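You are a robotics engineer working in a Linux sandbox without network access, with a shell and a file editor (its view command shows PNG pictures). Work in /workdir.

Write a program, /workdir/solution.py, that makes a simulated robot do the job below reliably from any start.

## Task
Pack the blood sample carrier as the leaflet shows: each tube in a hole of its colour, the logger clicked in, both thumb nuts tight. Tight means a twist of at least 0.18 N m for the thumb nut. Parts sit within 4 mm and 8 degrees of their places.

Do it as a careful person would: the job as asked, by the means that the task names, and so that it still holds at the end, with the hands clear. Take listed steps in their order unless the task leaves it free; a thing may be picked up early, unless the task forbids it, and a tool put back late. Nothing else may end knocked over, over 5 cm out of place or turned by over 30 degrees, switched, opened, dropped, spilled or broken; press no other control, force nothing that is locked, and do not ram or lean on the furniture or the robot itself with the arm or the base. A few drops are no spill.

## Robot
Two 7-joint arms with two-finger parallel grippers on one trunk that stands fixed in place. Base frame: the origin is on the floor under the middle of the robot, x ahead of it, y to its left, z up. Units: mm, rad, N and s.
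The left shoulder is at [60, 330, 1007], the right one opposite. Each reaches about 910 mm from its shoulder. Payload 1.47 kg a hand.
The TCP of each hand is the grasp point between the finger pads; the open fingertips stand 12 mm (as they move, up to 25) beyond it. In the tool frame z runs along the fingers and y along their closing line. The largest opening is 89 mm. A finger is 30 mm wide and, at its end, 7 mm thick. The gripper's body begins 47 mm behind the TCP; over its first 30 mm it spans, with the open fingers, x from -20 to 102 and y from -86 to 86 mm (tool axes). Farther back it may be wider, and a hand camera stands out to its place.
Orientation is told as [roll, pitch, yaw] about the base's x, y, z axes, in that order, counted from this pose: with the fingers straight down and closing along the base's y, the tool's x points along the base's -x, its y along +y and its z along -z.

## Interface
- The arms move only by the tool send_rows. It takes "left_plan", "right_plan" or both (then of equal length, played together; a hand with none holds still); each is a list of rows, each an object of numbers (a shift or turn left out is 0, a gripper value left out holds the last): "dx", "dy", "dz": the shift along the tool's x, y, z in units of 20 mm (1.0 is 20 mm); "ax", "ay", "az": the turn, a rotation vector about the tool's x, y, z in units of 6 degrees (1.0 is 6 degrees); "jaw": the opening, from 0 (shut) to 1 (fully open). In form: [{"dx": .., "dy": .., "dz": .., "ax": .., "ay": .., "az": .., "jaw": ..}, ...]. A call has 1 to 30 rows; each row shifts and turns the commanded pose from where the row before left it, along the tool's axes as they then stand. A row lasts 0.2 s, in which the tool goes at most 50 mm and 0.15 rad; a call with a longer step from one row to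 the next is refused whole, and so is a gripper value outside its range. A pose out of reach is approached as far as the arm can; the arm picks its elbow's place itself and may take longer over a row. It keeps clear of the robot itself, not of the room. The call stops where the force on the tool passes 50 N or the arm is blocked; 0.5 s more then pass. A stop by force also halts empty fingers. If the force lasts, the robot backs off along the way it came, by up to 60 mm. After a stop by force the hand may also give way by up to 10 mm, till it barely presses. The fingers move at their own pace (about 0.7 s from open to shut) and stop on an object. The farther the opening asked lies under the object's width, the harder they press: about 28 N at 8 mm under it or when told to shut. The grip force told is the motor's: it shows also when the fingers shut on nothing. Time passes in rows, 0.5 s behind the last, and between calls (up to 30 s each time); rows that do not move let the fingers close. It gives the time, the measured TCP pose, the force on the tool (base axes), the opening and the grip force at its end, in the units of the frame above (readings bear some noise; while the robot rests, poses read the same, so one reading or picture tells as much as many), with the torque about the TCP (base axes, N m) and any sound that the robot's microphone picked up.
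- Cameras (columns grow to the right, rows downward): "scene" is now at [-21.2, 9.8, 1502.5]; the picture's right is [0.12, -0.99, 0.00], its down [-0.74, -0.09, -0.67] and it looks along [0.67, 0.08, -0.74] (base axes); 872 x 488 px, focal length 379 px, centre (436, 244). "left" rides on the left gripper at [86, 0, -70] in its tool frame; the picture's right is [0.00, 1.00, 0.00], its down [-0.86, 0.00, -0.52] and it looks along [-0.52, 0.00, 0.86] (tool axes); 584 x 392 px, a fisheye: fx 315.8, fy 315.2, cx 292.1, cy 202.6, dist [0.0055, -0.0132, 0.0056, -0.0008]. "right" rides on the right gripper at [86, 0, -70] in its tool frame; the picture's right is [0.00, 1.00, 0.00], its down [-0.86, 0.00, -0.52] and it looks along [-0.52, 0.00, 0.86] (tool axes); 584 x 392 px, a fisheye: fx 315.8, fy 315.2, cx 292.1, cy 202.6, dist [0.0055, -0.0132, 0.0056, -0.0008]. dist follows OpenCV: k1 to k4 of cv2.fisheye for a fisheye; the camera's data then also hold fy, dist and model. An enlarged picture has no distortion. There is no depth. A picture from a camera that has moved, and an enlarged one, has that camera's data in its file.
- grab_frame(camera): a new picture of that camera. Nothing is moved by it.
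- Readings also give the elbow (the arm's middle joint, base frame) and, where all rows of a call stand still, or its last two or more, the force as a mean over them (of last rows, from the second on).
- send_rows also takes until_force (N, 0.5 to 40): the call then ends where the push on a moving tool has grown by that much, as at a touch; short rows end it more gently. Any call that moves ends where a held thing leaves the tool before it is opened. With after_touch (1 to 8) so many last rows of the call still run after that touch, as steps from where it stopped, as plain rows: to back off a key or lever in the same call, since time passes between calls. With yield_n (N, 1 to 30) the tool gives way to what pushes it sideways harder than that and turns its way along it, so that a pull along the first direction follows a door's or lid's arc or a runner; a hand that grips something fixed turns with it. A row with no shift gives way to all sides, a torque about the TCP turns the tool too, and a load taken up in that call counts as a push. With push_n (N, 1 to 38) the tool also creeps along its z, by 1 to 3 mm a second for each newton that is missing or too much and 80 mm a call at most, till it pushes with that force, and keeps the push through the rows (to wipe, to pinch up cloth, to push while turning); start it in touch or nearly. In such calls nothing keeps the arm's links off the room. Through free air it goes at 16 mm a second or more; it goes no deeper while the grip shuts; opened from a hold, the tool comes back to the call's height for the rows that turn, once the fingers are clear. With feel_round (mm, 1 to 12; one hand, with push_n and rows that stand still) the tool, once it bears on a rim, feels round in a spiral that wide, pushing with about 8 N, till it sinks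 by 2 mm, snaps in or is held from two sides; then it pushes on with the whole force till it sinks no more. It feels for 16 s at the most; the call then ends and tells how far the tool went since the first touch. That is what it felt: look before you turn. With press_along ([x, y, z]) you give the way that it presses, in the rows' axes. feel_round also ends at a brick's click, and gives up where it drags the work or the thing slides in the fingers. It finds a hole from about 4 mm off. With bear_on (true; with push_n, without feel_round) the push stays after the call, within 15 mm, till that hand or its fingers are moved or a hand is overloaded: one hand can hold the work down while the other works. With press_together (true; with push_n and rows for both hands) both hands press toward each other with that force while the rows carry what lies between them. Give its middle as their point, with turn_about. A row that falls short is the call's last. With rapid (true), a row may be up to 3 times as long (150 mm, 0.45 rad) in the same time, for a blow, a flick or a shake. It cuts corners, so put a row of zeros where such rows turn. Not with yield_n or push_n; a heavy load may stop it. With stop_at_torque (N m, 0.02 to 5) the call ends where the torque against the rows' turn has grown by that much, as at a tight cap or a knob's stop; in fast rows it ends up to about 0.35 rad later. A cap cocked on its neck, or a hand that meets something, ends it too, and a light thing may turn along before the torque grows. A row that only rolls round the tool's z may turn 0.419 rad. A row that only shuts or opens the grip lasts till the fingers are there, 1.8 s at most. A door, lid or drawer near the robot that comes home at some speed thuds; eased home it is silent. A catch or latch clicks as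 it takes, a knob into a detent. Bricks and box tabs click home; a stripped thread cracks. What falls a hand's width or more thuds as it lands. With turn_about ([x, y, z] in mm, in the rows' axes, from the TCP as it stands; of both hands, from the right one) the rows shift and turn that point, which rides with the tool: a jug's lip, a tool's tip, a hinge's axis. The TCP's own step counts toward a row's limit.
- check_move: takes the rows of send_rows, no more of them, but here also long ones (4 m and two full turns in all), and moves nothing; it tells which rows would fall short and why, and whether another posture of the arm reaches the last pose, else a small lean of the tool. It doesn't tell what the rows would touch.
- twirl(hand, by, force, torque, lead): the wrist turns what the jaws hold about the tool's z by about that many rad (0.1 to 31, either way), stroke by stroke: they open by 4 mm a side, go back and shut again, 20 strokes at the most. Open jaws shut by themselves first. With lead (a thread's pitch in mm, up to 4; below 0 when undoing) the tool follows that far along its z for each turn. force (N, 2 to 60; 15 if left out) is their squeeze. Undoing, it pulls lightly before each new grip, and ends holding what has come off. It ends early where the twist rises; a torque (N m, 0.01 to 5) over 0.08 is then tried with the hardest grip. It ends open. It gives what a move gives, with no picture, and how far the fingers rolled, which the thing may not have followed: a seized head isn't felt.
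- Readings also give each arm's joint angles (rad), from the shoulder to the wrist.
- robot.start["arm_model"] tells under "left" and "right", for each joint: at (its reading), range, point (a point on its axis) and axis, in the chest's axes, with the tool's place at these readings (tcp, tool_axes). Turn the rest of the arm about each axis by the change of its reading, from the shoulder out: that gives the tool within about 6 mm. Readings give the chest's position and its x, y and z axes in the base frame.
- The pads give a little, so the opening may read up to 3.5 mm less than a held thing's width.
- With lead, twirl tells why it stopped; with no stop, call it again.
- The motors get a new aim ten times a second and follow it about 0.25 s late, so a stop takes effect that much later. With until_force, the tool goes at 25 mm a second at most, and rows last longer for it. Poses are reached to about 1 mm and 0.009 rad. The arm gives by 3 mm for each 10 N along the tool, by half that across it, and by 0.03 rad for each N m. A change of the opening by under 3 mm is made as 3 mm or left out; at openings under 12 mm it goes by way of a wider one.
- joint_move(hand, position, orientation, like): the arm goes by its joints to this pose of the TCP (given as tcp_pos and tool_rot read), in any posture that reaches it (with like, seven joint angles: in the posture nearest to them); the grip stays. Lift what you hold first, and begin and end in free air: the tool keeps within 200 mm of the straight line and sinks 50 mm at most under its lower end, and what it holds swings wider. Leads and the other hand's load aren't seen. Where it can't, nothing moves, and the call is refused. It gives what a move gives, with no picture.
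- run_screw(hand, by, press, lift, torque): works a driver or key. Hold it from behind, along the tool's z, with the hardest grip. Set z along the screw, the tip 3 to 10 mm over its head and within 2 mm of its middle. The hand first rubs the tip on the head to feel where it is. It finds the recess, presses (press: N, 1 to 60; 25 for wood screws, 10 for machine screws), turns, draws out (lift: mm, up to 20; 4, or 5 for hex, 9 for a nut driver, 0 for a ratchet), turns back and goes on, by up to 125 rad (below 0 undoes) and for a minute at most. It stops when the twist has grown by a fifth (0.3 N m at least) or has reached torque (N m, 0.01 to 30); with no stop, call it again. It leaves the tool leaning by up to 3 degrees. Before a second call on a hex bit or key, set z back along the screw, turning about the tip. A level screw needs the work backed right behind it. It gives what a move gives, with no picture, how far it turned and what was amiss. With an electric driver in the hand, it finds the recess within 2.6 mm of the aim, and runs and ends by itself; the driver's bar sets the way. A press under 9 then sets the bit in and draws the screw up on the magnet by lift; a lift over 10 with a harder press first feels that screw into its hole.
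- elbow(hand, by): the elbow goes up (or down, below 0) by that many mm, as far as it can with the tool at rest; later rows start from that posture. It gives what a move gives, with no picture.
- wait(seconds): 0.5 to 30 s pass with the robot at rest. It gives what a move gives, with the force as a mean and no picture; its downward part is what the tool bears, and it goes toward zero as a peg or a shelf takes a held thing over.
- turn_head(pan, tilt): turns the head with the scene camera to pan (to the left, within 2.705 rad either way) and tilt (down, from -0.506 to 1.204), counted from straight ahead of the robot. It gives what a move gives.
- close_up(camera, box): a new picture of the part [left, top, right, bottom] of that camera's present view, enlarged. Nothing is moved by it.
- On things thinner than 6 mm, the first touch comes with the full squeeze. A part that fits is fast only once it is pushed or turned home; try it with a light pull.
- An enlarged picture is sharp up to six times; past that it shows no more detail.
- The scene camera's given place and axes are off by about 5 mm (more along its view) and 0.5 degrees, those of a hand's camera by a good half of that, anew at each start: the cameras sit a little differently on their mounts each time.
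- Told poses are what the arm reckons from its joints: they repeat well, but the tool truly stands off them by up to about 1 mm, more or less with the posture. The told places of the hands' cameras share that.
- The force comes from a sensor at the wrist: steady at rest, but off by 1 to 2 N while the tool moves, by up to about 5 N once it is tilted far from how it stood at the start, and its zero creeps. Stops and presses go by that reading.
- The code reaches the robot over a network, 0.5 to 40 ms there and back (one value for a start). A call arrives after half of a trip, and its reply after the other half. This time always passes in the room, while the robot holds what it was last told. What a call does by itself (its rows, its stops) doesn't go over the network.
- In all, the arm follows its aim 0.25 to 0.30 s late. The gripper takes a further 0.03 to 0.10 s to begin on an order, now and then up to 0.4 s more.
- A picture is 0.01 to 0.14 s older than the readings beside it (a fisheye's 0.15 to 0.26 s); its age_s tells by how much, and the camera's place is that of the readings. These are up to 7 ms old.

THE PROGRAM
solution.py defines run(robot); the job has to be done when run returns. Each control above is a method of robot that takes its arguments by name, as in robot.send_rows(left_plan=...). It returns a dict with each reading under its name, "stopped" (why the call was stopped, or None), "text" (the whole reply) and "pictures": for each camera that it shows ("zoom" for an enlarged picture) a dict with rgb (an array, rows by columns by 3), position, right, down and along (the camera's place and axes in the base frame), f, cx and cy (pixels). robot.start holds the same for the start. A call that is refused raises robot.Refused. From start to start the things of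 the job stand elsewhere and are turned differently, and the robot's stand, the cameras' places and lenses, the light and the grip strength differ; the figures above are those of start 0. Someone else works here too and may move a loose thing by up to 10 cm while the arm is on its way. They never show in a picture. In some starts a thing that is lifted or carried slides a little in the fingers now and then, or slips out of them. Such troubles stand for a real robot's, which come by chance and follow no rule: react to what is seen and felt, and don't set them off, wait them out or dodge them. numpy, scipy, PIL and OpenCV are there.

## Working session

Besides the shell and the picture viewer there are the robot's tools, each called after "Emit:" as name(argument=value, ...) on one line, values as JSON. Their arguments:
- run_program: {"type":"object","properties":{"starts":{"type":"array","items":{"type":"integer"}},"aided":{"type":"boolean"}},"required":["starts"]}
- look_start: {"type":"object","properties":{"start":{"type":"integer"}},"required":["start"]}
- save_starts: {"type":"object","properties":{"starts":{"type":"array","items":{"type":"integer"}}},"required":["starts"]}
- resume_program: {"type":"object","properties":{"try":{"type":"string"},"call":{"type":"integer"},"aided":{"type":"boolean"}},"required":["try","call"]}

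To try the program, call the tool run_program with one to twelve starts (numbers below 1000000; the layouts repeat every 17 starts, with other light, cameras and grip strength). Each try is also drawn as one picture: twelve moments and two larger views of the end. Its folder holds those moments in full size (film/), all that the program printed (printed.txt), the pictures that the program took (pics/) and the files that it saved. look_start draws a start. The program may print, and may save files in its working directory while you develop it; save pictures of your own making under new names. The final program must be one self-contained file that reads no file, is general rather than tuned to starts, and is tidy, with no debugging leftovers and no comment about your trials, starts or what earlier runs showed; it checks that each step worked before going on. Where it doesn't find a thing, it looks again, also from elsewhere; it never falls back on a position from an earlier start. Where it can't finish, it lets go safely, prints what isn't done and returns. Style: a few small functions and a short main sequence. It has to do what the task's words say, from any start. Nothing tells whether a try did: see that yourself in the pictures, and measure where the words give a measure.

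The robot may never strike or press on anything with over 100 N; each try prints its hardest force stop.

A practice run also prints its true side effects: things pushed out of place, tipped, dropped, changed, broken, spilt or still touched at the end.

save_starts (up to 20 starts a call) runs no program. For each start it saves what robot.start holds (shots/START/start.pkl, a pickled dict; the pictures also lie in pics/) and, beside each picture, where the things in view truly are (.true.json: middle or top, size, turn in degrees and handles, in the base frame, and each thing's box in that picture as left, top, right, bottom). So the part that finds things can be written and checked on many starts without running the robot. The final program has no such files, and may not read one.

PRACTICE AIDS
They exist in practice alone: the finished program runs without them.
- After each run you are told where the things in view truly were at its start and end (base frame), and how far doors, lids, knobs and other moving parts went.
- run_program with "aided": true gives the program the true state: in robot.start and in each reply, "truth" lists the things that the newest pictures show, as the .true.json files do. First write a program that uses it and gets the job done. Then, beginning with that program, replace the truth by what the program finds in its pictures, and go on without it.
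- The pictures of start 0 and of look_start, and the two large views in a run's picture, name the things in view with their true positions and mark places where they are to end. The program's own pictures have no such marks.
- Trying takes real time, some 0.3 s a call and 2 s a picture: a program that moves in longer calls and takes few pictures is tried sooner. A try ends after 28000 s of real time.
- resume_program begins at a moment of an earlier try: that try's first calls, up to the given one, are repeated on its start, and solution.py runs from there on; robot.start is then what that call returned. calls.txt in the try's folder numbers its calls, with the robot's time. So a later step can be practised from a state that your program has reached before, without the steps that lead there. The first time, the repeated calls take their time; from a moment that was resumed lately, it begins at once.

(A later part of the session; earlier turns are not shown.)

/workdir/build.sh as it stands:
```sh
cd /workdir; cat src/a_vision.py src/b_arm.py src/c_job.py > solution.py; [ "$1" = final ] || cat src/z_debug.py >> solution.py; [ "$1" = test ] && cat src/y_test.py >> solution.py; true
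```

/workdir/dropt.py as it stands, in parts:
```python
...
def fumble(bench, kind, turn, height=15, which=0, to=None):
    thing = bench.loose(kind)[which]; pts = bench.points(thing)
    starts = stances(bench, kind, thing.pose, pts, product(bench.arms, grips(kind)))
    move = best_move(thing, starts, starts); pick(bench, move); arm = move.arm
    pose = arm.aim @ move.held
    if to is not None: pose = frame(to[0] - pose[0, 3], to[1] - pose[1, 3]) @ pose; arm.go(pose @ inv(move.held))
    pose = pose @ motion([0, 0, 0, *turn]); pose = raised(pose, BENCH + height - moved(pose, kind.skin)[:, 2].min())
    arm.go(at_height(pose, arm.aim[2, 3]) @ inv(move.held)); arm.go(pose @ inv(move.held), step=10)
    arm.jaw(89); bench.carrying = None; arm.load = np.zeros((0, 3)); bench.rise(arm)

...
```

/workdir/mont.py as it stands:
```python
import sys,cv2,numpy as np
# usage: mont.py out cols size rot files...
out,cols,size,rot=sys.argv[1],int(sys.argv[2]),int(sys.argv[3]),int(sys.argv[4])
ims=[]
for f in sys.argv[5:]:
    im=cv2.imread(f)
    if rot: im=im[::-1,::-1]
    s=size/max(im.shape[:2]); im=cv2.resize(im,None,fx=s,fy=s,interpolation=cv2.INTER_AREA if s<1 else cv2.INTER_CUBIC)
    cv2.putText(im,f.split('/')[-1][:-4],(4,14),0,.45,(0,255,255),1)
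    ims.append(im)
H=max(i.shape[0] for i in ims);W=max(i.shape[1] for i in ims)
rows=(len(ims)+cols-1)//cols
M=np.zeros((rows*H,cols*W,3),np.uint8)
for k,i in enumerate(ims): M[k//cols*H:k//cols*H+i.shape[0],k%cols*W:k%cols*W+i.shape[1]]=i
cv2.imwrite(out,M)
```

View /workdir/m.png

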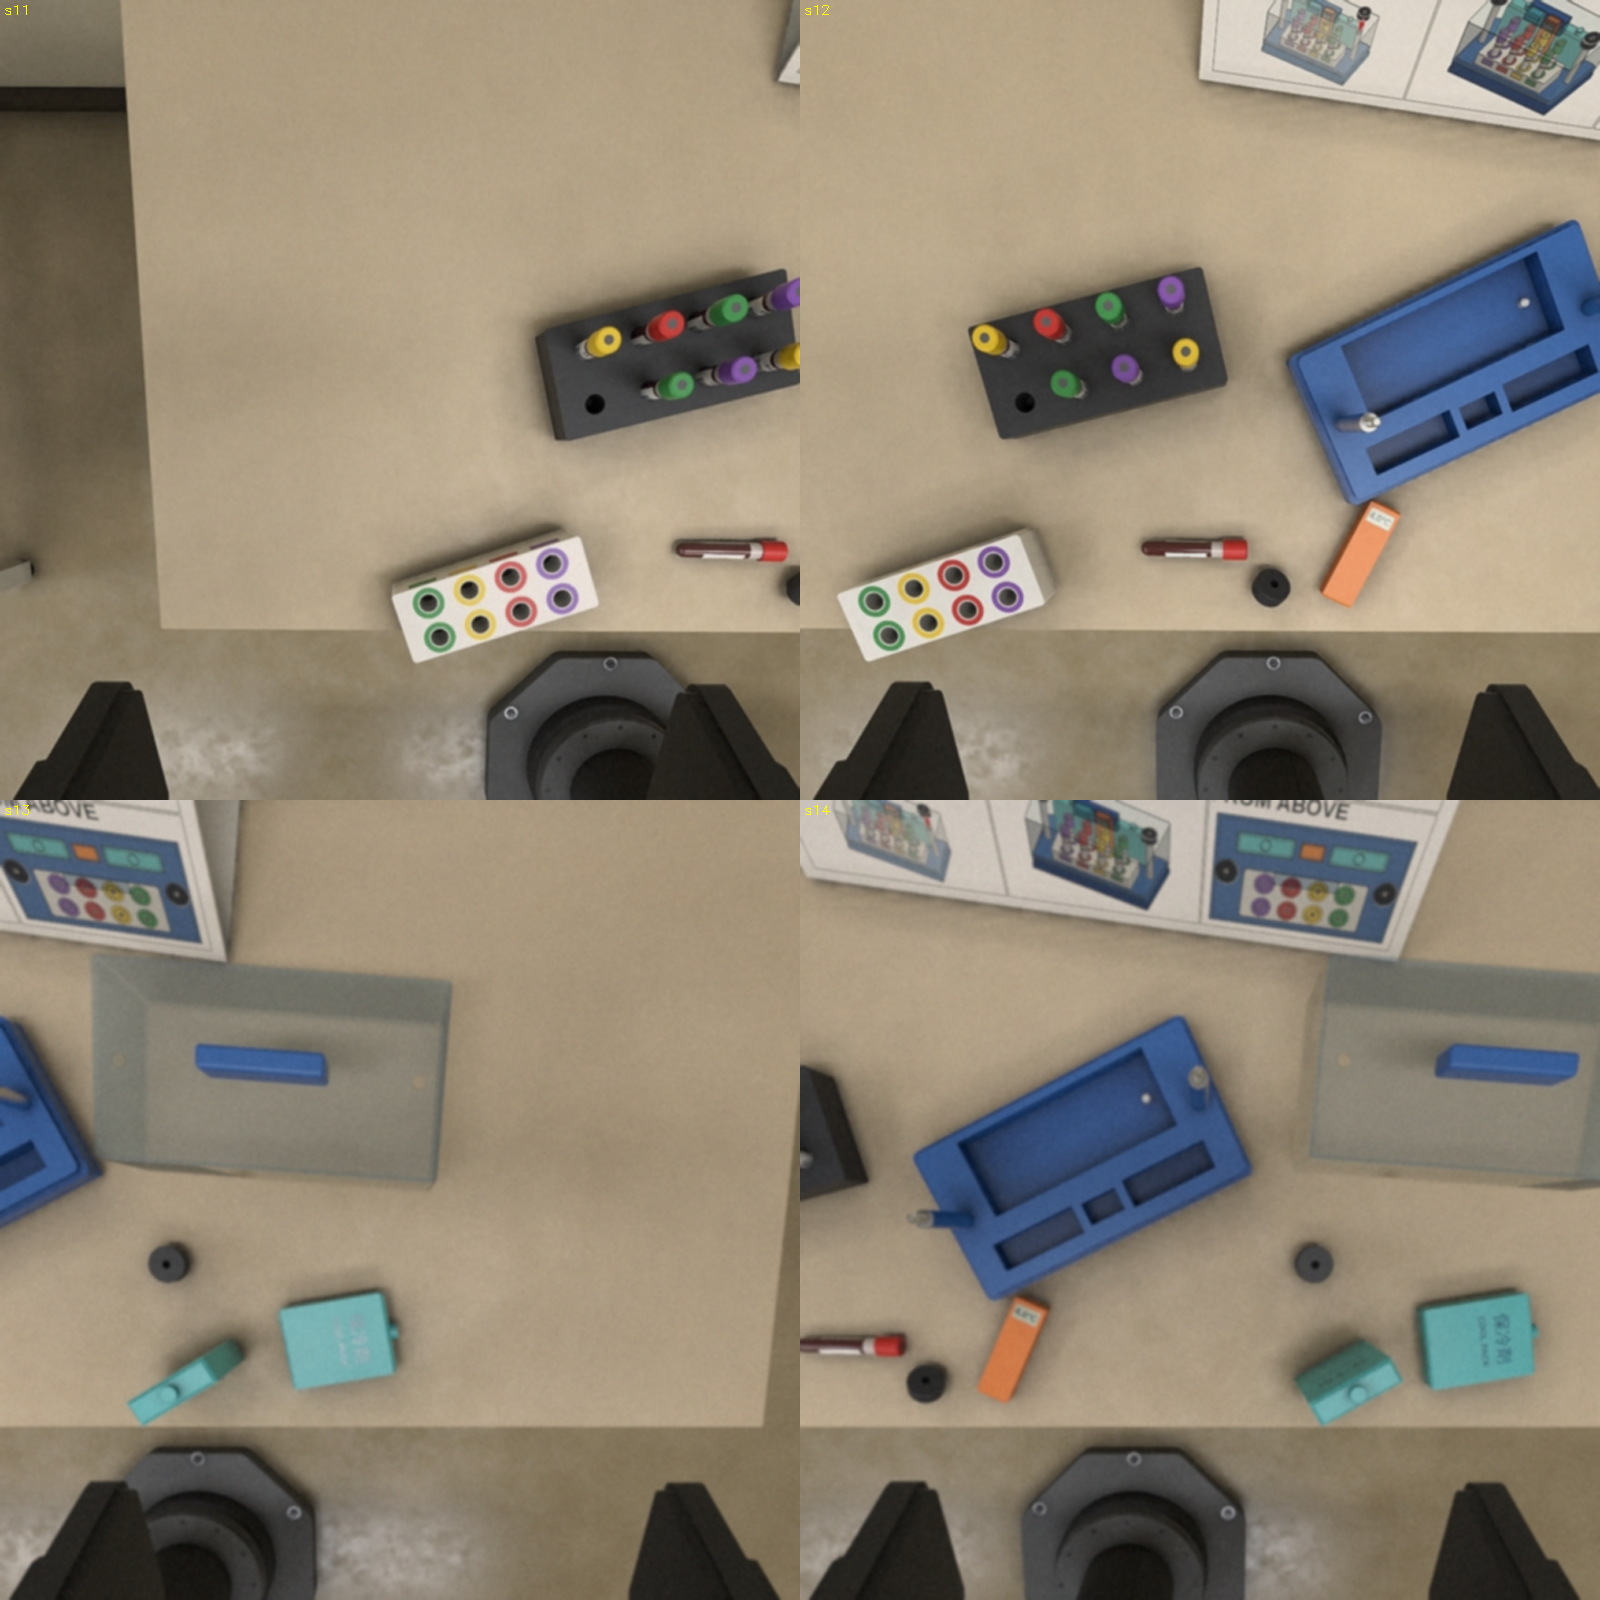

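```bash
cd /workdir && python3 dropt.py 040_start115 76 2 0 'fumble(bench, RACK, (1.1, 0, 0), 5, to=(580, 330))
bench.survey(); arm = bench.arms[0]
for h, l in ((0, 0.9), (-1.2, 0.9), (1.2, 0.9), (np.pi, -0.25)):
    with suppress(Trouble):
        bench.travel(arm, arm.viewpoint(np.array([560, 330, 770]), 280, tool(h, l)) if h != np.pi else arm.viewpoint(np.array([560, 330, 770]), 280, tool(0, -0.25))); log("v", pic=arm.look(FAR_VIEW))
dump(bench)'
```

```text
(no output)
```

Emit:
resume_program(try="040_start115", call=76)

```text
start 115: the program ran to its end; ended at 207 s after 61 calls; force stops 0; side effects: sc rack on the floor; picture: runs/043_start115/film.png
truly, at the start (base frame, mm): sample carrier middle [697.0, -50.0, 803.0], turned 116.0 degrees; white tube rack middle [575.0, 196.0, 761.0], turned 107.0 degrees; carrier lid middle [747.0, -318.0, 796.0], turned -94.0 degrees; purple sample tube middle [690.0, 187.0, 788.0], turned -76.0 degrees; purple sample tube middle [737.0, 157.0, 788.0], turned -76.0 degrees; red sample tube middle [671.0, 264.0, 788.0], turned -26.0 degrees; red sample tube middle [717.0, 235.0, 788.0], turned -26.0 degrees; yellow sample tube middle [700.0, 148.0, 788.0], turned -101.0 degrees; yellow sample tube middle [707.0, 273.0, 788.0], turned -101.0 degrees; green sample tube middle [680.0, 225.0, 788.0], turned -51.0 degrees; green sample tube middle [727.0, 196.0, 788.0], turned -51.0 degrees; cool pack middle [540.0, -243.0, 784.0], turned 121.0 degrees; cool pack middle [626.0, -403.0, 784.0], turned 9.0 degrees; temperature logger middle [556.0, 7.0, 782.0], turned -113.0 degrees; thumb nut middle [530.0, 82.0, 749.0], turned 65.0 degrees; thumb nut middle [624.0, -222.0, 749.0], turned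 103.0 degrees
truly, at the end (base frame, mm): sample carrier middle [697.0, -50.0, 803.0], turned 116.0 degrees; white tube rack middle [287.0, 309.0, 28.0], turned -15.0 degrees; carrier lid middle [747.0, -318.0, 796.0], turned -94.0 degrees; purple sample tube middle [690.0, 187.0, 788.0], turned -76.0 degrees; purple sample tube middle [737.0, 157.0, 788.0], turned -76.0 degrees; red sample tube middle [671.0, 264.0, 788.0], turned -26.0 degrees; red sample tube middle [717.0, 235.0, 788.0], turned -26.0 degrees; yellow sample tube middle [700.0, 148.0, 788.0], turned -101.0 degrees; yellow sample tube middle [707.0, 273.0, 788.0], turned -101.0 degrees; green sample tube middle [680.0, 225.0, 788.0], turned -51.0 degrees; green sample tube middle [727.0, 196.0, 788.0], turned -51.0 degrees; cool pack middle [540.0, -243.0, 784.0], turned 121.0 degrees; cool pack middle [626.0, -403.0, 784.0], turned 9.0 degrees; temperature logger middle [556.0, 7.0, 782.0], turned -113.0 degrees; thumb nut middle [530.0, 82.0, 749.0], turned 65.0 degrees; thumb nut middle [624.0, -222.0, 749.0], turned 103.0 degrees
```

```bash
cd /workdir && cut -c1-150 runs/043_start115/log.txt; ls runs/043_start115/*.pkl | grep state; python3 mont.py m.png 3 520 0 runs/043_start115/o00[3478].jpg runs/043_start115/o009.jpg runs/043_start115/o010.jpg
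```

```text
== rack left 1.42 width 56 lean 0.00 drop 0 [-0.1 0.1 -0.2 1.7 0.1 1.2 -0.4] 
  at rack 1.00 1.00 <574.4 195.7 740.0|0.0 -0.0 107.2> #1
  at rack 1.00 1.00 <574.2 195.6 740.0|0.0 -0.0 107.2> #2
  gripped 56.00 26.80 <-0.2 -0.2 0.1|0.1 0.1 0.1> 
   >> 145.80 ['heard: thud, thud'] 
survey #3
survey #4
survey #5
survey #6
v #7
v #8
v #9
unfold [-1.9 -1.1 2.1 1.4 3.1 -1.1 -1.4] 
v #10
runs/043_start115/state135.pkl
```

View /workdir/m.png

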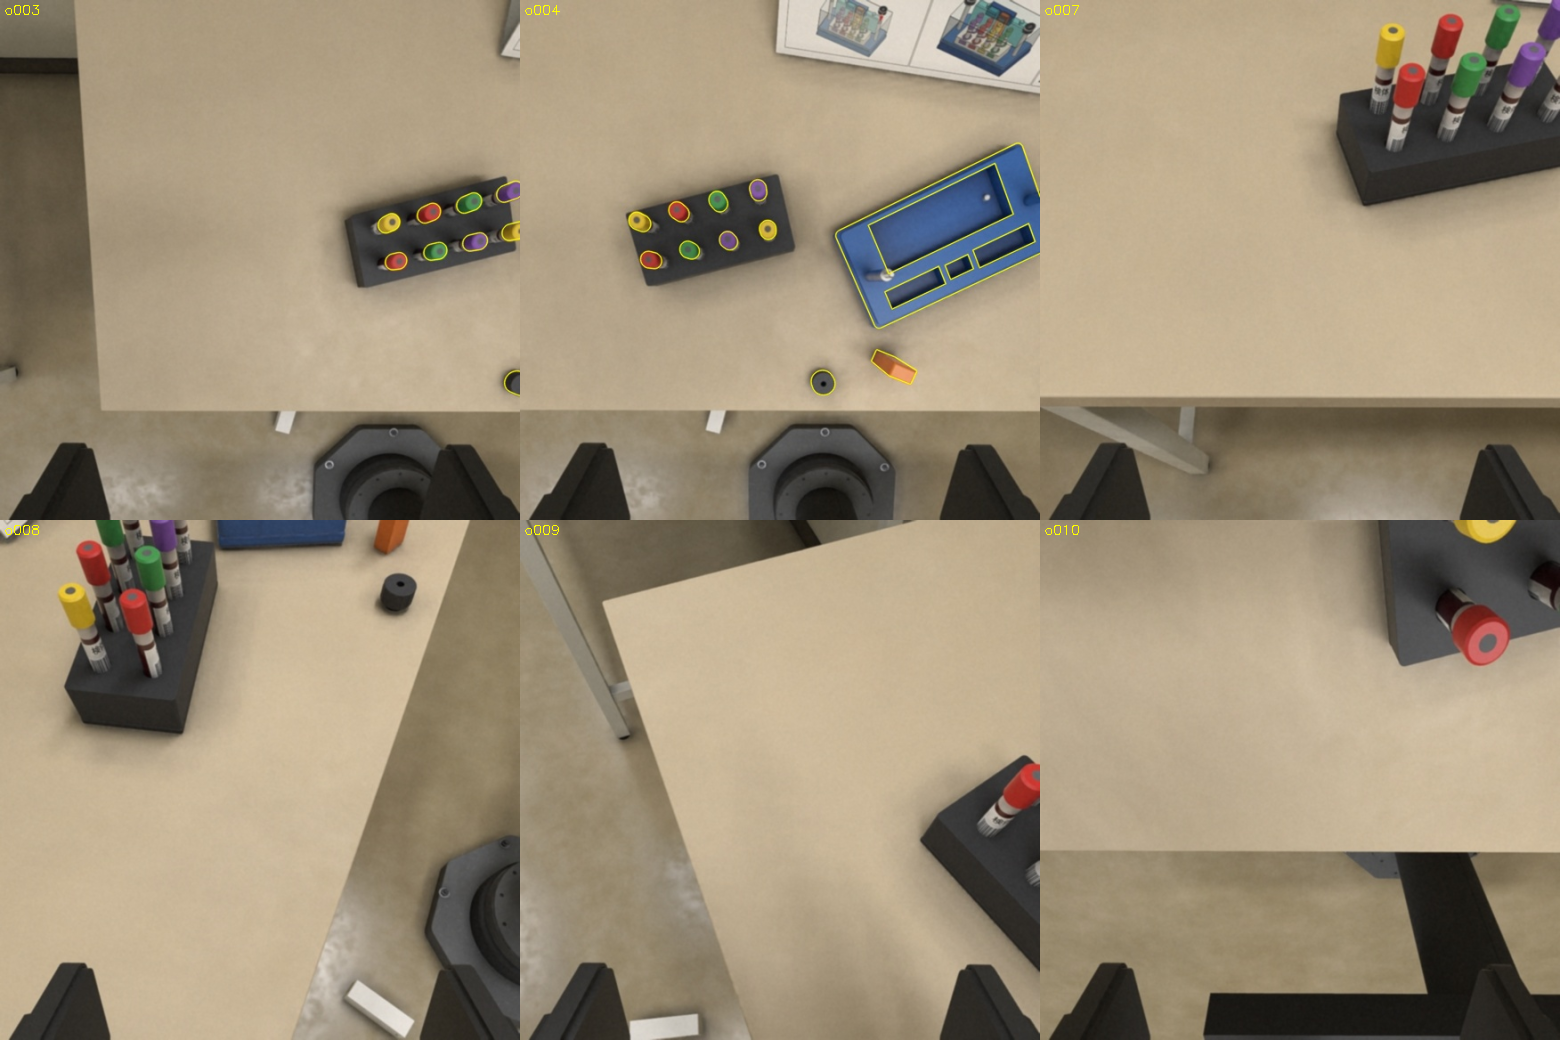

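```bash
cd /workdir && sed -i 's/arm.jaw(89); bench.carrying = None;/arm.jaw(move.grip.opening); arm.go(arm.aim @ frame(z=-40), step=5); bench.carrying = None;/' dropt.py && python3 dropt.py 040_start115 76 2 0 'fumble(bench, RACK, (1.1, 0, 0), 3, to=(660, 440))
bench.survey(); arm = bench.arms[0]
for h, l in ((0, 0.9), (0.3, -0.25)):
    with suppress(Trouble):
        bench.travel(arm, raised(arm.viewpoint(np.array([620, 430, 770]), 280, tool(h, l)), 30)); log("v", pic=arm.look(FAR_VIEW))
dump(bench)'
```

```text
(no output)
```

Emit:
resume_program(try="040_start115", call=76)

```text
start 115: the program ran to its end; ended at 190 s after 52 calls; force stops 0; side effects: sc rack on the floor; picture: runs/044_start115/film.png
truly, at the start (base frame, mm): sample carrier middle [697.0, -50.0, 803.0], turned 116.0 degrees; white tube rack middle [575.0, 196.0, 761.0], turned 107.0 degrees; carrier lid middle [747.0, -318.0, 796.0], turned -94.0 degrees; purple sample tube middle [690.0, 187.0, 788.0], turned -76.0 degrees; purple sample tube middle [737.0, 157.0, 788.0], turned -76.0 degrees; red sample tube middle [671.0, 264.0, 788.0], turned -26.0 degrees; red sample tube middle [717.0, 235.0, 788.0], turned -26.0 degrees; yellow sample tube middle [700.0, 148.0, 788.0], turned -101.0 degrees; yellow sample tube middle [707.0, 273.0, 788.0], turned -101.0 degrees; green sample tube middle [680.0, 225.0, 788.0], turned -51.0 degrees; green sample tube middle [727.0, 196.0, 788.0], turned -51.0 degrees; cool pack middle [540.0, -243.0, 784.0], turned 121.0 degrees; cool pack middle [626.0, -403.0, 784.0], turned 9.0 degrees; temperature logger middle [556.0, 7.0, 782.0], turned -113.0 degrees; thumb nut middle [530.0, 82.0, 749.0], turned 65.0 degrees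; thumb nut middle [624.0, -222.0, 749.0], turned 103.0 degrees
truly, at the end (base frame, mm): sample carrier middle [697.0, -50.0, 803.0], turned 116.0 degrees; white tube rack middle [331.0, 424.0, 28.0], turned 1.0 degrees; carrier lid middle [747.0, -318.0, 796.0], turned -94.0 degrees; purple sample tube middle [690.0, 187.0, 788.0], turned -76.0 degrees; purple sample tube middle [737.0, 157.0, 788.0], turned -76.0 degrees; red sample tube middle [671.0, 264.0, 788.0], turned -26.0 degrees; red sample tube middle [717.0, 235.0, 788.0], turned -26.0 degrees; yellow sample tube middle [700.0, 148.0, 788.0], turned -101.0 degrees; yellow sample tube middle [707.0, 273.0, 788.0], turned -101.0 degrees; green sample tube middle [680.0, 225.0, 788.0], turned -51.0 degrees; green sample tube middle [727.0, 196.0, 788.0], turned -51.0 degrees; cool pack middle [540.0, -243.0, 784.0], turned 121.0 degrees; cool pack middle [626.0, -403.0, 784.0], turned 9.0 degrees; temperature logger middle [556.0, 7.0, 782.0], turned -113.0 degrees; thumb nut middle [530.0, 82.0, 749.0], turned 65.0 degrees; thumb nut middle [624.0, -222.0, 749.0], turned 103.0 degrees
```

```bash
cd /workdir && cut -c1-150 runs/044_start115/log.txt; ls runs/044_start115/*.pkl | grep state; python3 mont.py m.png 2 584 0 runs/044_start115/o00[3478].jpg
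```

```text
== rack left 1.42 width 56 lean 0.00 drop 0 [-0.1 0.1 -0.2 1.7 0.1 1.2 -0.4] 
  at rack 1.00 1.00 <574.4 195.6 740.0|0.0 -0.0 107.2> #1
  at rack 1.00 1.00 <574.2 195.7 740.0|0.0 -0.0 107.2> #2
  gripped 56.00 26.80 <-0.7 -0.2 0.6|0.0 0.1 0.1> 
   >> 148.30 ['heard: thud, thud'] 
survey #3
survey #4
survey #5
survey #6
v #7
v #8
runs/044_start115/state126.pkl
```

View /workdir/m.png

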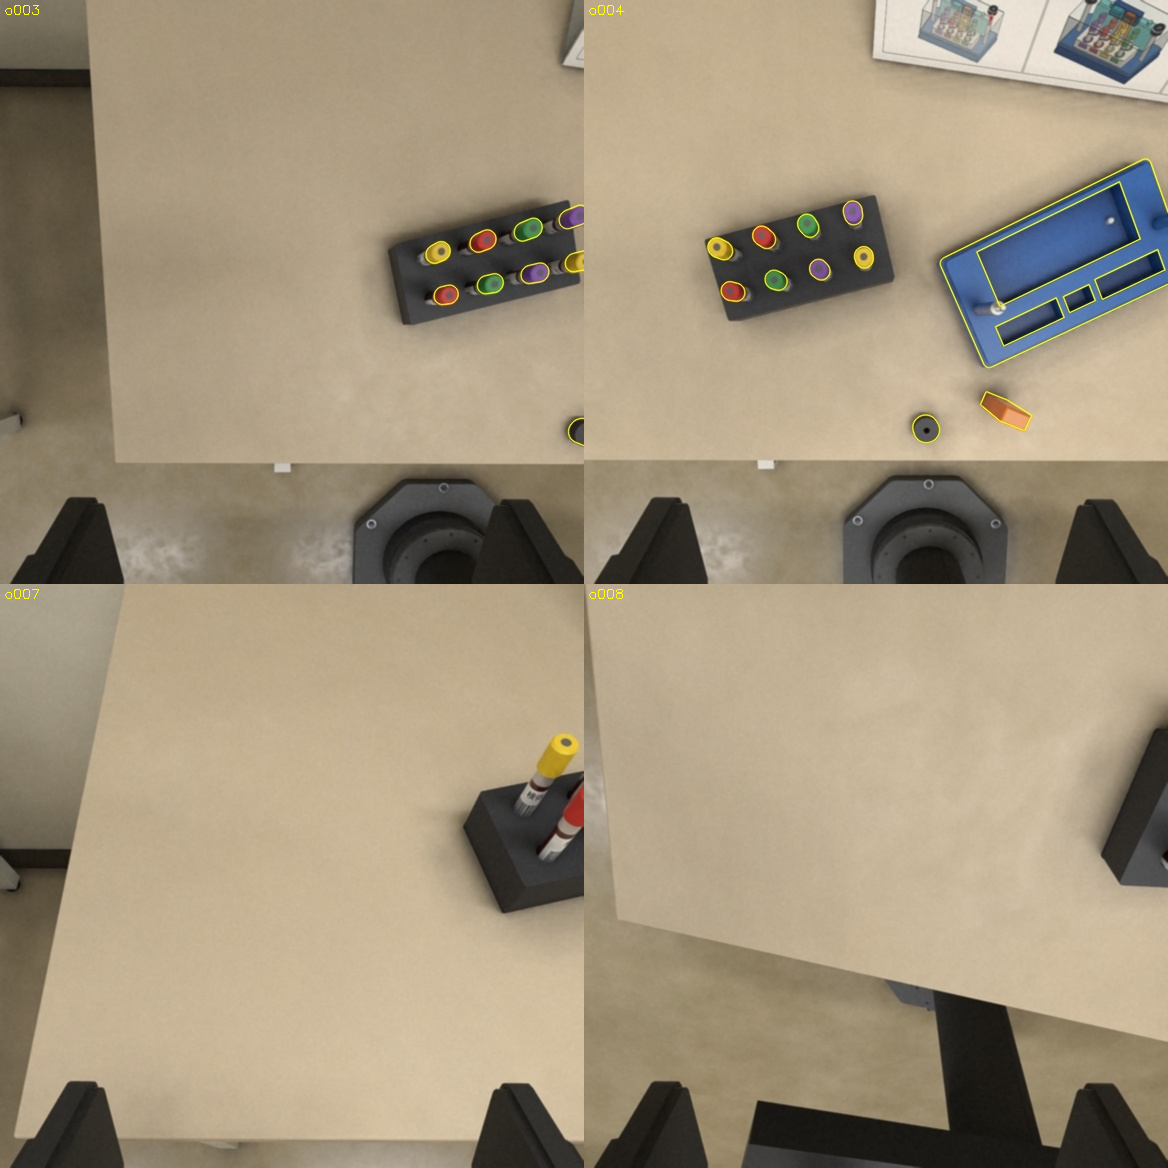

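```bash
cd /workdir && wc src/a_vision.py src/b_arm.py src/c_job.py src/z_debug.py && cat build.sh && cat src/a_vision.py
```

```text
  323  2075 15748 src/a_vision.py
  233  1419 11245 src/b_arm.py
  570  3459 29265 src/c_job.py
   86   488  3975 src/z_debug.py
 1212  7441 60233 total
cd /workdir; cat src/a_vision.py src/b_arm.py src/c_job.py > solution.py; [ "$1" = final ] || cat src/z_debug.py >> solution.py; [ "$1" = test ] && cat src/y_test.py >> solution.py; true
"""Pack the blood sample carrier: rack, tubes, cool packs, logger, lid and thumb nuts.

Lengths are in mm, angles in rad, poses are 4 x 4 matrices in the base frame. Things are
found in the hand cameras by their colour and then fitted by their edges.
"""
from contextlib import suppress
from dataclasses import dataclass, field
from itertools import product

import cv2
import numpy as np
from numpy.linalg import inv, norm
from scipy.ndimage import map_coordinates
from scipy.spatial import cKDTree
from scipy.spatial.transform import Rotation


# ---------------------------------------------------------------- geometry

def frame(x=0.0, y=0.0, z=0.0, yaw=0.0):
    c, s = np.cos(yaw), np.sin(yaw)
    return np.array([[c, -s, 0, x], [s, c, 0, y], [0, 0, 1, z], [0, 0, 0, 1]])


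def motion(vector):
    """The pose given by a shift and a rotation vector."""
    pose = frame(*vector[:3])
    pose[:3, :3] = Rotation.from_rotvec(vector[3:6]).as_matrix()
    return pose


def turn_of(pose):
    return Rotation.from_matrix(pose[:3, :3]).as_rotvec()


def moved(pose, points):
    return points @ pose[:3, :3].T + pose[:3, 3]


def raised(pose, by):
    return frame(z=by) @ pose


def at_height(pose, z):
    return raised(pose, z - pose[2, 3])


def tool(heading, lean):
    """Fingers down, the camera towards `heading`, the wrist leaning away from it."""
    return frame(yaw=heading) @ motion([0, 0, 0, 0, -lean, 0]) @ np.diag([1.0, -1, -1, 1])


def oblong(length, width, *levels, x=0.0, y=0.0, corner=0.0):
    """The outline of a rectangle with round corners, at each of these heights."""
    angles = np.linspace(0, np.pi / 2, 8 if corner else 1)
    return np.array([[x + i * (length / 2 - corner) + corner * np.cos(a + k * np.pi / 2),
                      y + j * (width / 2 - corner) + corner * np.sin(a + k * np.pi / 2), z]
                     for z in levels
                     for k, (i, j) in enumerate(((1, 1), (-1, 1), (-1, -1), (1, -1)))
                     for a in angles])


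def disc(radius, *levels, x=0.0, y=0.0):
    return oblong(2 * radius, 2 * radius, *levels, x=x, y=y, corner=radius)


def block(length, width, low, high, radius):
    """The outline of a box whose upper edges are rounded."""
    return np.vstack([oblong(length, width, low, high - radius, corner=radius)]
                     + [oblong(length - 2 * inset, width - 2 * inset, high - sunk, corner=radius - inset + 0.01)
                        for inset, sunk in ((0.3 * radius, 0.3 * radius), (radius, 0))])


def along(line, spacing):
    """Points at about even steps along a line through these points."""
    run = np.r_[0, np.cumsum(norm(np.diff(line, axis=0), axis=1))]
    steps = np.linspace(0, run[-1], int(run[-1] / spacing) + 2)
    return np.stack([np.interp(steps, run, column) for column in line.T], 1)


def surface(prism):
    """Points all over the sides and the top of a prism."""
    low, high = (along(np.vstack([ring, ring[:1]]), 5) for ring in np.split(prism, 2))
    sides = [low + (high - low) * t for t in np.linspace(0, 1, int(np.ptp(prism[:, 2]) / 7) + 2)]
    top = [high[::2] + (high.mean(0) - high[::2]) * t for t in (0.25, 0.5, 0.75)]
    return np.vstack(sides + top)


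# ---------------------------------------------------------------- the things of the job

BENCH = 740.0                       # heights are reckoned so that each hand finds the bench here
BENCH_COLOUR = (150, 135, 112)      # pictures are white-balanced to this
COLOURS = {  # hue, half its range, saturation, brightness; RGB weights that make the colour stand out
    "blue": (220, 16, (0.35, 1), (35, 400), (-1, 0, 1)),
    "cyan": (168, 30, (0.18, 1), (45, 400), (-0.7, 1, -0.3)),
    "orange": (20, 10, (0.48, 1), (65, 400), (1, -0.6, -0.4)),
    "purple": (274, 22, (0.28, 1), (45, 400), (0, -1, 1)),
    "red": (358, 12, (0.42, 1), (60, 400), (1, -1, 0)),
    "yellow": (48, 10, (0.52, 1), (70, 400), (0.5, 0.5, -1)),
    "green": (127, 26, (0.28, 1), (45, 400), (-1, 1, 0)),
    "white": (0, 180, (0, 0.15), (105, 400), (-0.3, 0, 1)),
    "dark": (0, 180, (0, 0.25), (0, 88), (-0.5, -0.5, 0)),
    "glass": (0, 180, (0, 0.2), (88, 400), (-1, 0, 0.5)),
}
HOLE_COLUMNS = {"purple": -48, "red": -16, "yellow": 16, "green": 48}
HOLE_ROWS = (14, -14)
POCKET, FLOOR, DECK, LEDGE = -22, 12, 32, 26
SLOT_ROW, PACK_SLOTS, POSTS, POST_TOP = 34, (-53, 53), (-94, 94), 126
THREAD_TOP, THREAD_FOOT, PITCH = 117, 111, 1.0
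LEAFLET_WIDTH = 430


@dataclass(eq=False)
class Kind:
    name: str
    colour: str                 # the colour it is found by
    blob: np.ndarray            # the part of it that has this colour
    solids: list                # prisms that make it up
    outlines: list              # (points, colour inside) of the edges to fit
    turns: int = 1              # in how many turns about its axis it looks alike
    holds: list = field(default_factory=list)   # ways to grip it: heading, width, depth, shifts, play
    drops: tuple = (0,)         # from how high it may slide into its seat
    base: float = 0             # its height over the bench where it is stored

    def __post_init__(self):
        self.skin = np.vstack([surface(prism) for prism in self.solids])
        self.height = self.skin[:, 2].max()


def tube_kind(colour):
    cap = np.vstack([disc(8, 66, 83), disc(7, 84)])
    return Kind(f"{colour} tube", colour, cap, [disc(8, 66, 84), disc(6.5, 2, 66)], [(cap, colour)],
                12, [(0, 16, 15, (0,), 5)], (0, 8, 17), 6)


CARRIER = Kind(
    "carrier", "blue", oblong(220, 120, 0, DECK),
    [oblong(220, 120, 0, DECK)] + [disc(r, low, high, x=x) for x in POSTS
                                   for r, low, high in ((6, DECK, 108), (3, 108, POST_TOP))],
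    [(np.vstack([oblong(220, 120, LEDGE, corner=6), oblong(212, 112, DECK, corner=3)]), "blue"),
     (oblong(147.7, 57.6, DECK, y=POCKET), "dark"), (oblong(27.3, 17.3, DECK, y=SLOT_ROW), "dark")]
    + [(oblong(65.4, 21.3, DECK, x=x, y=SLOT_ROW), "dark") for x in PACK_SLOTS])
RACK = Kind(
    "rack", "white", oblong(146, 56, 42), [oblong(146, 56, 0, 42)],
    [(disc(12, 42, x=x, y=y), colour) for colour, x in HOLE_COLUMNS.items() for y in HOLE_ROWS],
    1, [(0, 56, 17, (0, -15, 15, -30, 30), 14)])
TUBES = {colour: tube_kind(colour) for colour in HOLE_COLUMNS}
STAND = Kind("tube stand", "dark", oblong(170, 80, 0, 36), [oblong(170, 80, 0, 36)], [], 2)
PACK_BODY = block(64, 20, 0.3, 80, 0.8)
PACK = Kind("cool pack", "cyan", PACK_BODY, [oblong(64, 20, 0, 80), disc(6, 80, 88)], [(PACK_BODY, "cyan")],
            2, [(0, 20, 30, (0, -18, 18), 10), (np.pi / 2, 64, 20, (0, -5, 5), 8)], (0, 8, 14))
LOGGER_BODY = block(26, 16, 0.5, 84, 1.3)
LOGGER = Kind("logger", "orange", LOGGER_BODY, [oblong(26, 16, 0, 84)], [(LOGGER_BODY, "orange")],
              1, [(0, 16, 16, (0,), 8), (np.pi / 2, 26, 15, (0,), 8)], (0, 7, 13))
HANDLE = block(76, 14, 87, 113, 3)
LID = Kind("lid", "blue", HANDLE, [oblong(220, 120, 0, 87), oblong(76, 14, 87, 113)], [(HANDLE, "blue"), (block(220, 120, 0, 87, 1.5), "glass")],
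           2, [(0, 14, 22, (0, -15, 15), 14), (np.pi / 2, 76, 21, (0,), 12)])
NUT = Kind("thumb nut", "dark", disc(14, 4, 18), [disc(14, 0, 18)], [(disc(13.9, 4.5, 18), "dark")],
           12, [(0, 28, 14, (0,), 8)])
STOCK = {CARRIER: 1, RACK: 1, LID: 1, LOGGER: 1, PACK: 2, NUT: 2, **dict.fromkeys(TUBES.values(), 2)}


@dataclass(eq=False)
class Thing:
    kind: Kind
    pose: np.ndarray
    score: float = 0.0
    seat: np.ndarray = None     # its pose on the carrier, once it is packed
    faced: bool = False         # whether its front has been told from its back

    def solids(self):
        return [moved(self.pose, prism) for prism in self.kind.solids]

    def points(self):
        return moved(self.pose, self.kind.skin)


# ---------------------------------------------------------------- seeing

class Picture:
    def __init__(self, shot, balance, mount, offset, fingers):
        self.rgb = cv2.GaussianBlur(shot["rgb"].astype(np.float32) * np.float32(balance), (0, 0), 0.8)
        self.hsv = cv2.cvtColor(self.rgb, cv2.COLOR_RGB2HSV)
        self.focal, self.centre = shot["f"], np.array([shot["cx"], shot["cy"]]) - 0.5
        told = frame(*shot["position"])
        told[:3, :3] = Rotation.from_matrix(np.transpose([shot["right"], shot["down"], shot["along"]])).as_matrix()
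        self.camera = frame(*offset) @ told @ mount
        self.fingers = self.cover(fingers) > 0
        self.channels = {}

    def pixels(self, points):
        seen = moved(inv(self.camera), points)
        return seen[:, :2] / np.maximum(seen[:, 2:], 10) * self.focal + self.centre

    def hull(self, points):
        return cv2.convexHull(np.float32(self.pixels(points)))

    def ground(self, pixels, z):
        """Where the rays through these pixels meet the height z."""
        rays = np.insert((pixels - self.centre) / self.focal, 2, 1, axis=-1) @ self.camera[:3, :3].T
        return self.camera[:3, 3] + rays * (z - self.camera[2, 3]) / rays[..., 2:]

    def mask(self, colour):
        hue, spread, saturation, brightness, _ = COLOURS[colour]
        h, s, v = cv2.split(self.hsv)
        return ((abs((h - hue + 180) % 360 - 180) <= spread) & (s >= saturation[0]) & (s <= saturation[1])
                & (v >= brightness[0]) & (v <= brightness[1]) & ~self.fingers)

    def share(self, colour, points):
        """The share of these points that show in this colour."""
        return map_coordinates(np.float32(self.mask(colour)), self.pixels(points).T[::-1], order=0).mean()

    def blobs(self, colour, hidden=False, thinnest=1):
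        mask = np.uint8(self.mask(colour) & ~np.bool_(hidden))
        for operation, size in ((cv2.MORPH_OPEN, thinnest), (cv2.MORPH_CLOSE, 5)):
            mask = cv2.morphologyEx(mask, operation, np.ones((size, size)))
        return [c for c in cv2.findContours(mask, cv2.RETR_LIST, cv2.CHAIN_APPROX_NONE)[0]
                if cv2.contourArea(c, True) < -60]

    def cover(self, solids):
        """For each pixel, the top of the highest of these solids that shows there."""
        tops = np.zeros(self.rgb.shape[:2], np.float32)
        for solid in sorted(solids, key=lambda s: s[:, 2].max()):
            if moved(inv(self.camera), solid)[:, 2].min() > 10:
                cv2.fillConvexPoly(tops, np.int32(self.hull(solid)), float(solid[:, 2].max()))
        return cv2.dilate(tops, np.ones((5, 5)))

    def edges(self, pose, outline, colour, reach, cover):
        """Visible points of an outline, their normals, and the edge found within `reach` pixels of each."""
        if colour not in self.channels:
            self.channels[colour] = self.rgb @ np.float32(COLOURS[colour][4])
        corners = self.pixels(moved(pose, outline))
        ring = cv2.convexHull(np.float32(corners), returnPoints=False)[:, 0]
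        ring = np.r_[ring, ring[0]]
        sides = np.diff(corners[ring], axis=0)
        run = np.r_[0, np.cumsum(norm(sides, axis=1))]
        steps = np.arange(1, min(run[-1], 8000), 4)
        points = np.stack([np.interp(steps, run, column) for column in outline[ring].T], 1)
        normals = (sides[:, ::-1] * (1, -1) / np.diff(run)[:, None])[np.searchsorted(run, steps) - 1]
        placed = moved(pose, points)
        pixels = self.pixels(placed)
        hidden = map_coordinates(cover + 1e4 * self.fingers, pixels.T[::-1], order=0, cval=1e4) > placed[:, 2] + 2
        points, normals, pixels = points[~hidden], normals[~hidden], pixels[~hidden]
        offsets = np.arange(-reach - 2, reach + 2.1, 0.5)
        grid = pixels[:, None] + offsets[:, None] * normals[:, None]
        profile = map_coordinates(self.channels[colour], [grid[..., 1], grid[..., 0]], order=1, mode="nearest")
        slope, offsets = (profile[:, :-4] - profile[:, 4:]) / 2, offsets[3:-3]
        peaks = slope[:, 1:-1] * (slope[:, 1:-1] > np.maximum(np.maximum(slope[:, :-2], slope[:, 2:]), 1.5))
        best = np.argmax(peaks * np.exp(-0.5 * (offsets / reach) ** 2), axis=1)
        before, peak, after = (slope[np.arange(len(best)), best + k] for k in range(3))
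        offset = offsets[best] + 0.25 * (before - after) / np.where(peaks.any(1), before - 2 * peak + after, np.nan)
        return points, normals, pixels + offset[:, None] * normals, len(steps)


ON_BENCH = (30, 30, 0.01, 1e-4, 1e-4, 0.3)      # how far a fit may shift and turn a thing


def fit(pictures, pose, outlines, slack=ON_BENCH, others=(), pivot=None, reaches=(10, 5, 3, 2)):
    """Fit a thing's pose to its edges; six more figures in `slack` also fit the camera on its mount.

    Gives the pose, the share of the visible outline that lies on an edge, the share of the
    outline that is visible, and the camera's correction.
    """
    pivot = pose if pivot is None else pivot
    covers = [picture.cover(others) for picture in pictures]
    slack, size = np.array(slack), len(slack)

    def placed(x):
        return pivot @ motion(x) @ inv(pivot) @ pose

    def apparent(picture, x):
        return picture.camera @ inv(picture.camera @ motion(x[6:])) @ placed(x) if size > 6 else placed(x)

    def misfit(x):
        return np.concatenate([((p.pixels(moved(apparent(p, x), points)) - found) * normals).sum(1)
                               for p, (points, normals, found) in zip(pictures, seen)])

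    x = np.zeros(size)
    for reach in reaches:
        edges = [[p.edges(apparent(p, x), *outline, reach, cover) for outline in outlines]
                 for p, cover in zip(pictures, covers)]
        seen = [[np.vstack([e[k] for e in found]) for k in range(3)] for found in edges]
        error = misfit(x)
        good = np.isfinite(error)
        slopes = np.stack([(misfit(x + step) - error)[good] / 1e-5 for step in 1e-5 * np.eye(size)], 1)
        step = np.zeros(size)
        for scale in np.geomspace(reach, max(0.4, reach / 5), 8):
            weighted = slopes.T / (1 + ((error[good] + slopes @ step) / scale) ** 2)
            step = -np.linalg.solve(weighted @ slopes + np.diag(slack ** -2.0), weighted @ error[good] + x / slack ** 2)
        x = x + step
    support = np.sum(abs(misfit(x)) < 1.3) / max(len(error), 12)
    visible = len(error) / max(sum(e[3] for found in edges for e in found), 1)
    return placed(x), support, visible, motion(x[6:]) if size > 6 else None


def overlay(picture, blob, kind, pose):
    """Slide a thing over the bench till it covers the blob; gives their overlap and that pose."""
    def middle(hull):
        m = cv2.moments(hull)
        return picture.ground(np.array([m["m10"], m["m01"]]) / max(m["m00"], 1), centre[2])

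    centre = moved(pose, kind.blob).mean(0)
    pose = frame(*(middle(blob) - centre)) @ pose
    pose = frame(*(middle(blob) - middle(picture.hull(moved(pose, kind.blob))))) @ pose
    hull = picture.hull(moved(pose, kind.blob))
    common = cv2.intersectConvexConvex(blob, hull)[0]
    return common / (cv2.contourArea(blob) + cv2.contourArea(hull) - common), pose


def spot(picture, kind, others=()):
    """All things of this kind that stand on the bench in the picture."""
    things = []
    for blob in picture.blobs(kind.colour):
        blob = cv2.convexHull(np.float32(blob))
        yaws = np.arange(0, np.pi, np.pi / 18) if kind.turns <= 2 else [0]
        overlap, pose = max((overlay(picture, blob, kind, frame(z=BENCH + kind.base, yaw=yaw)) for yaw in yaws), key=lambda m: m[0])
        if overlap > 0.62:
            fits = [fit([picture], pose @ frame(yaw=yaw), kind.outlines, others=others)
                    for yaw in ((0, np.pi) if kind.turns == 1 else (0,))]
            pose, support, visible, _ = max(fits, key=lambda f: f[1])
            if support > 0.5 and visible > 0.5:
                things.append(Thing(kind, pose, overlap * support * visible))
    return things
```

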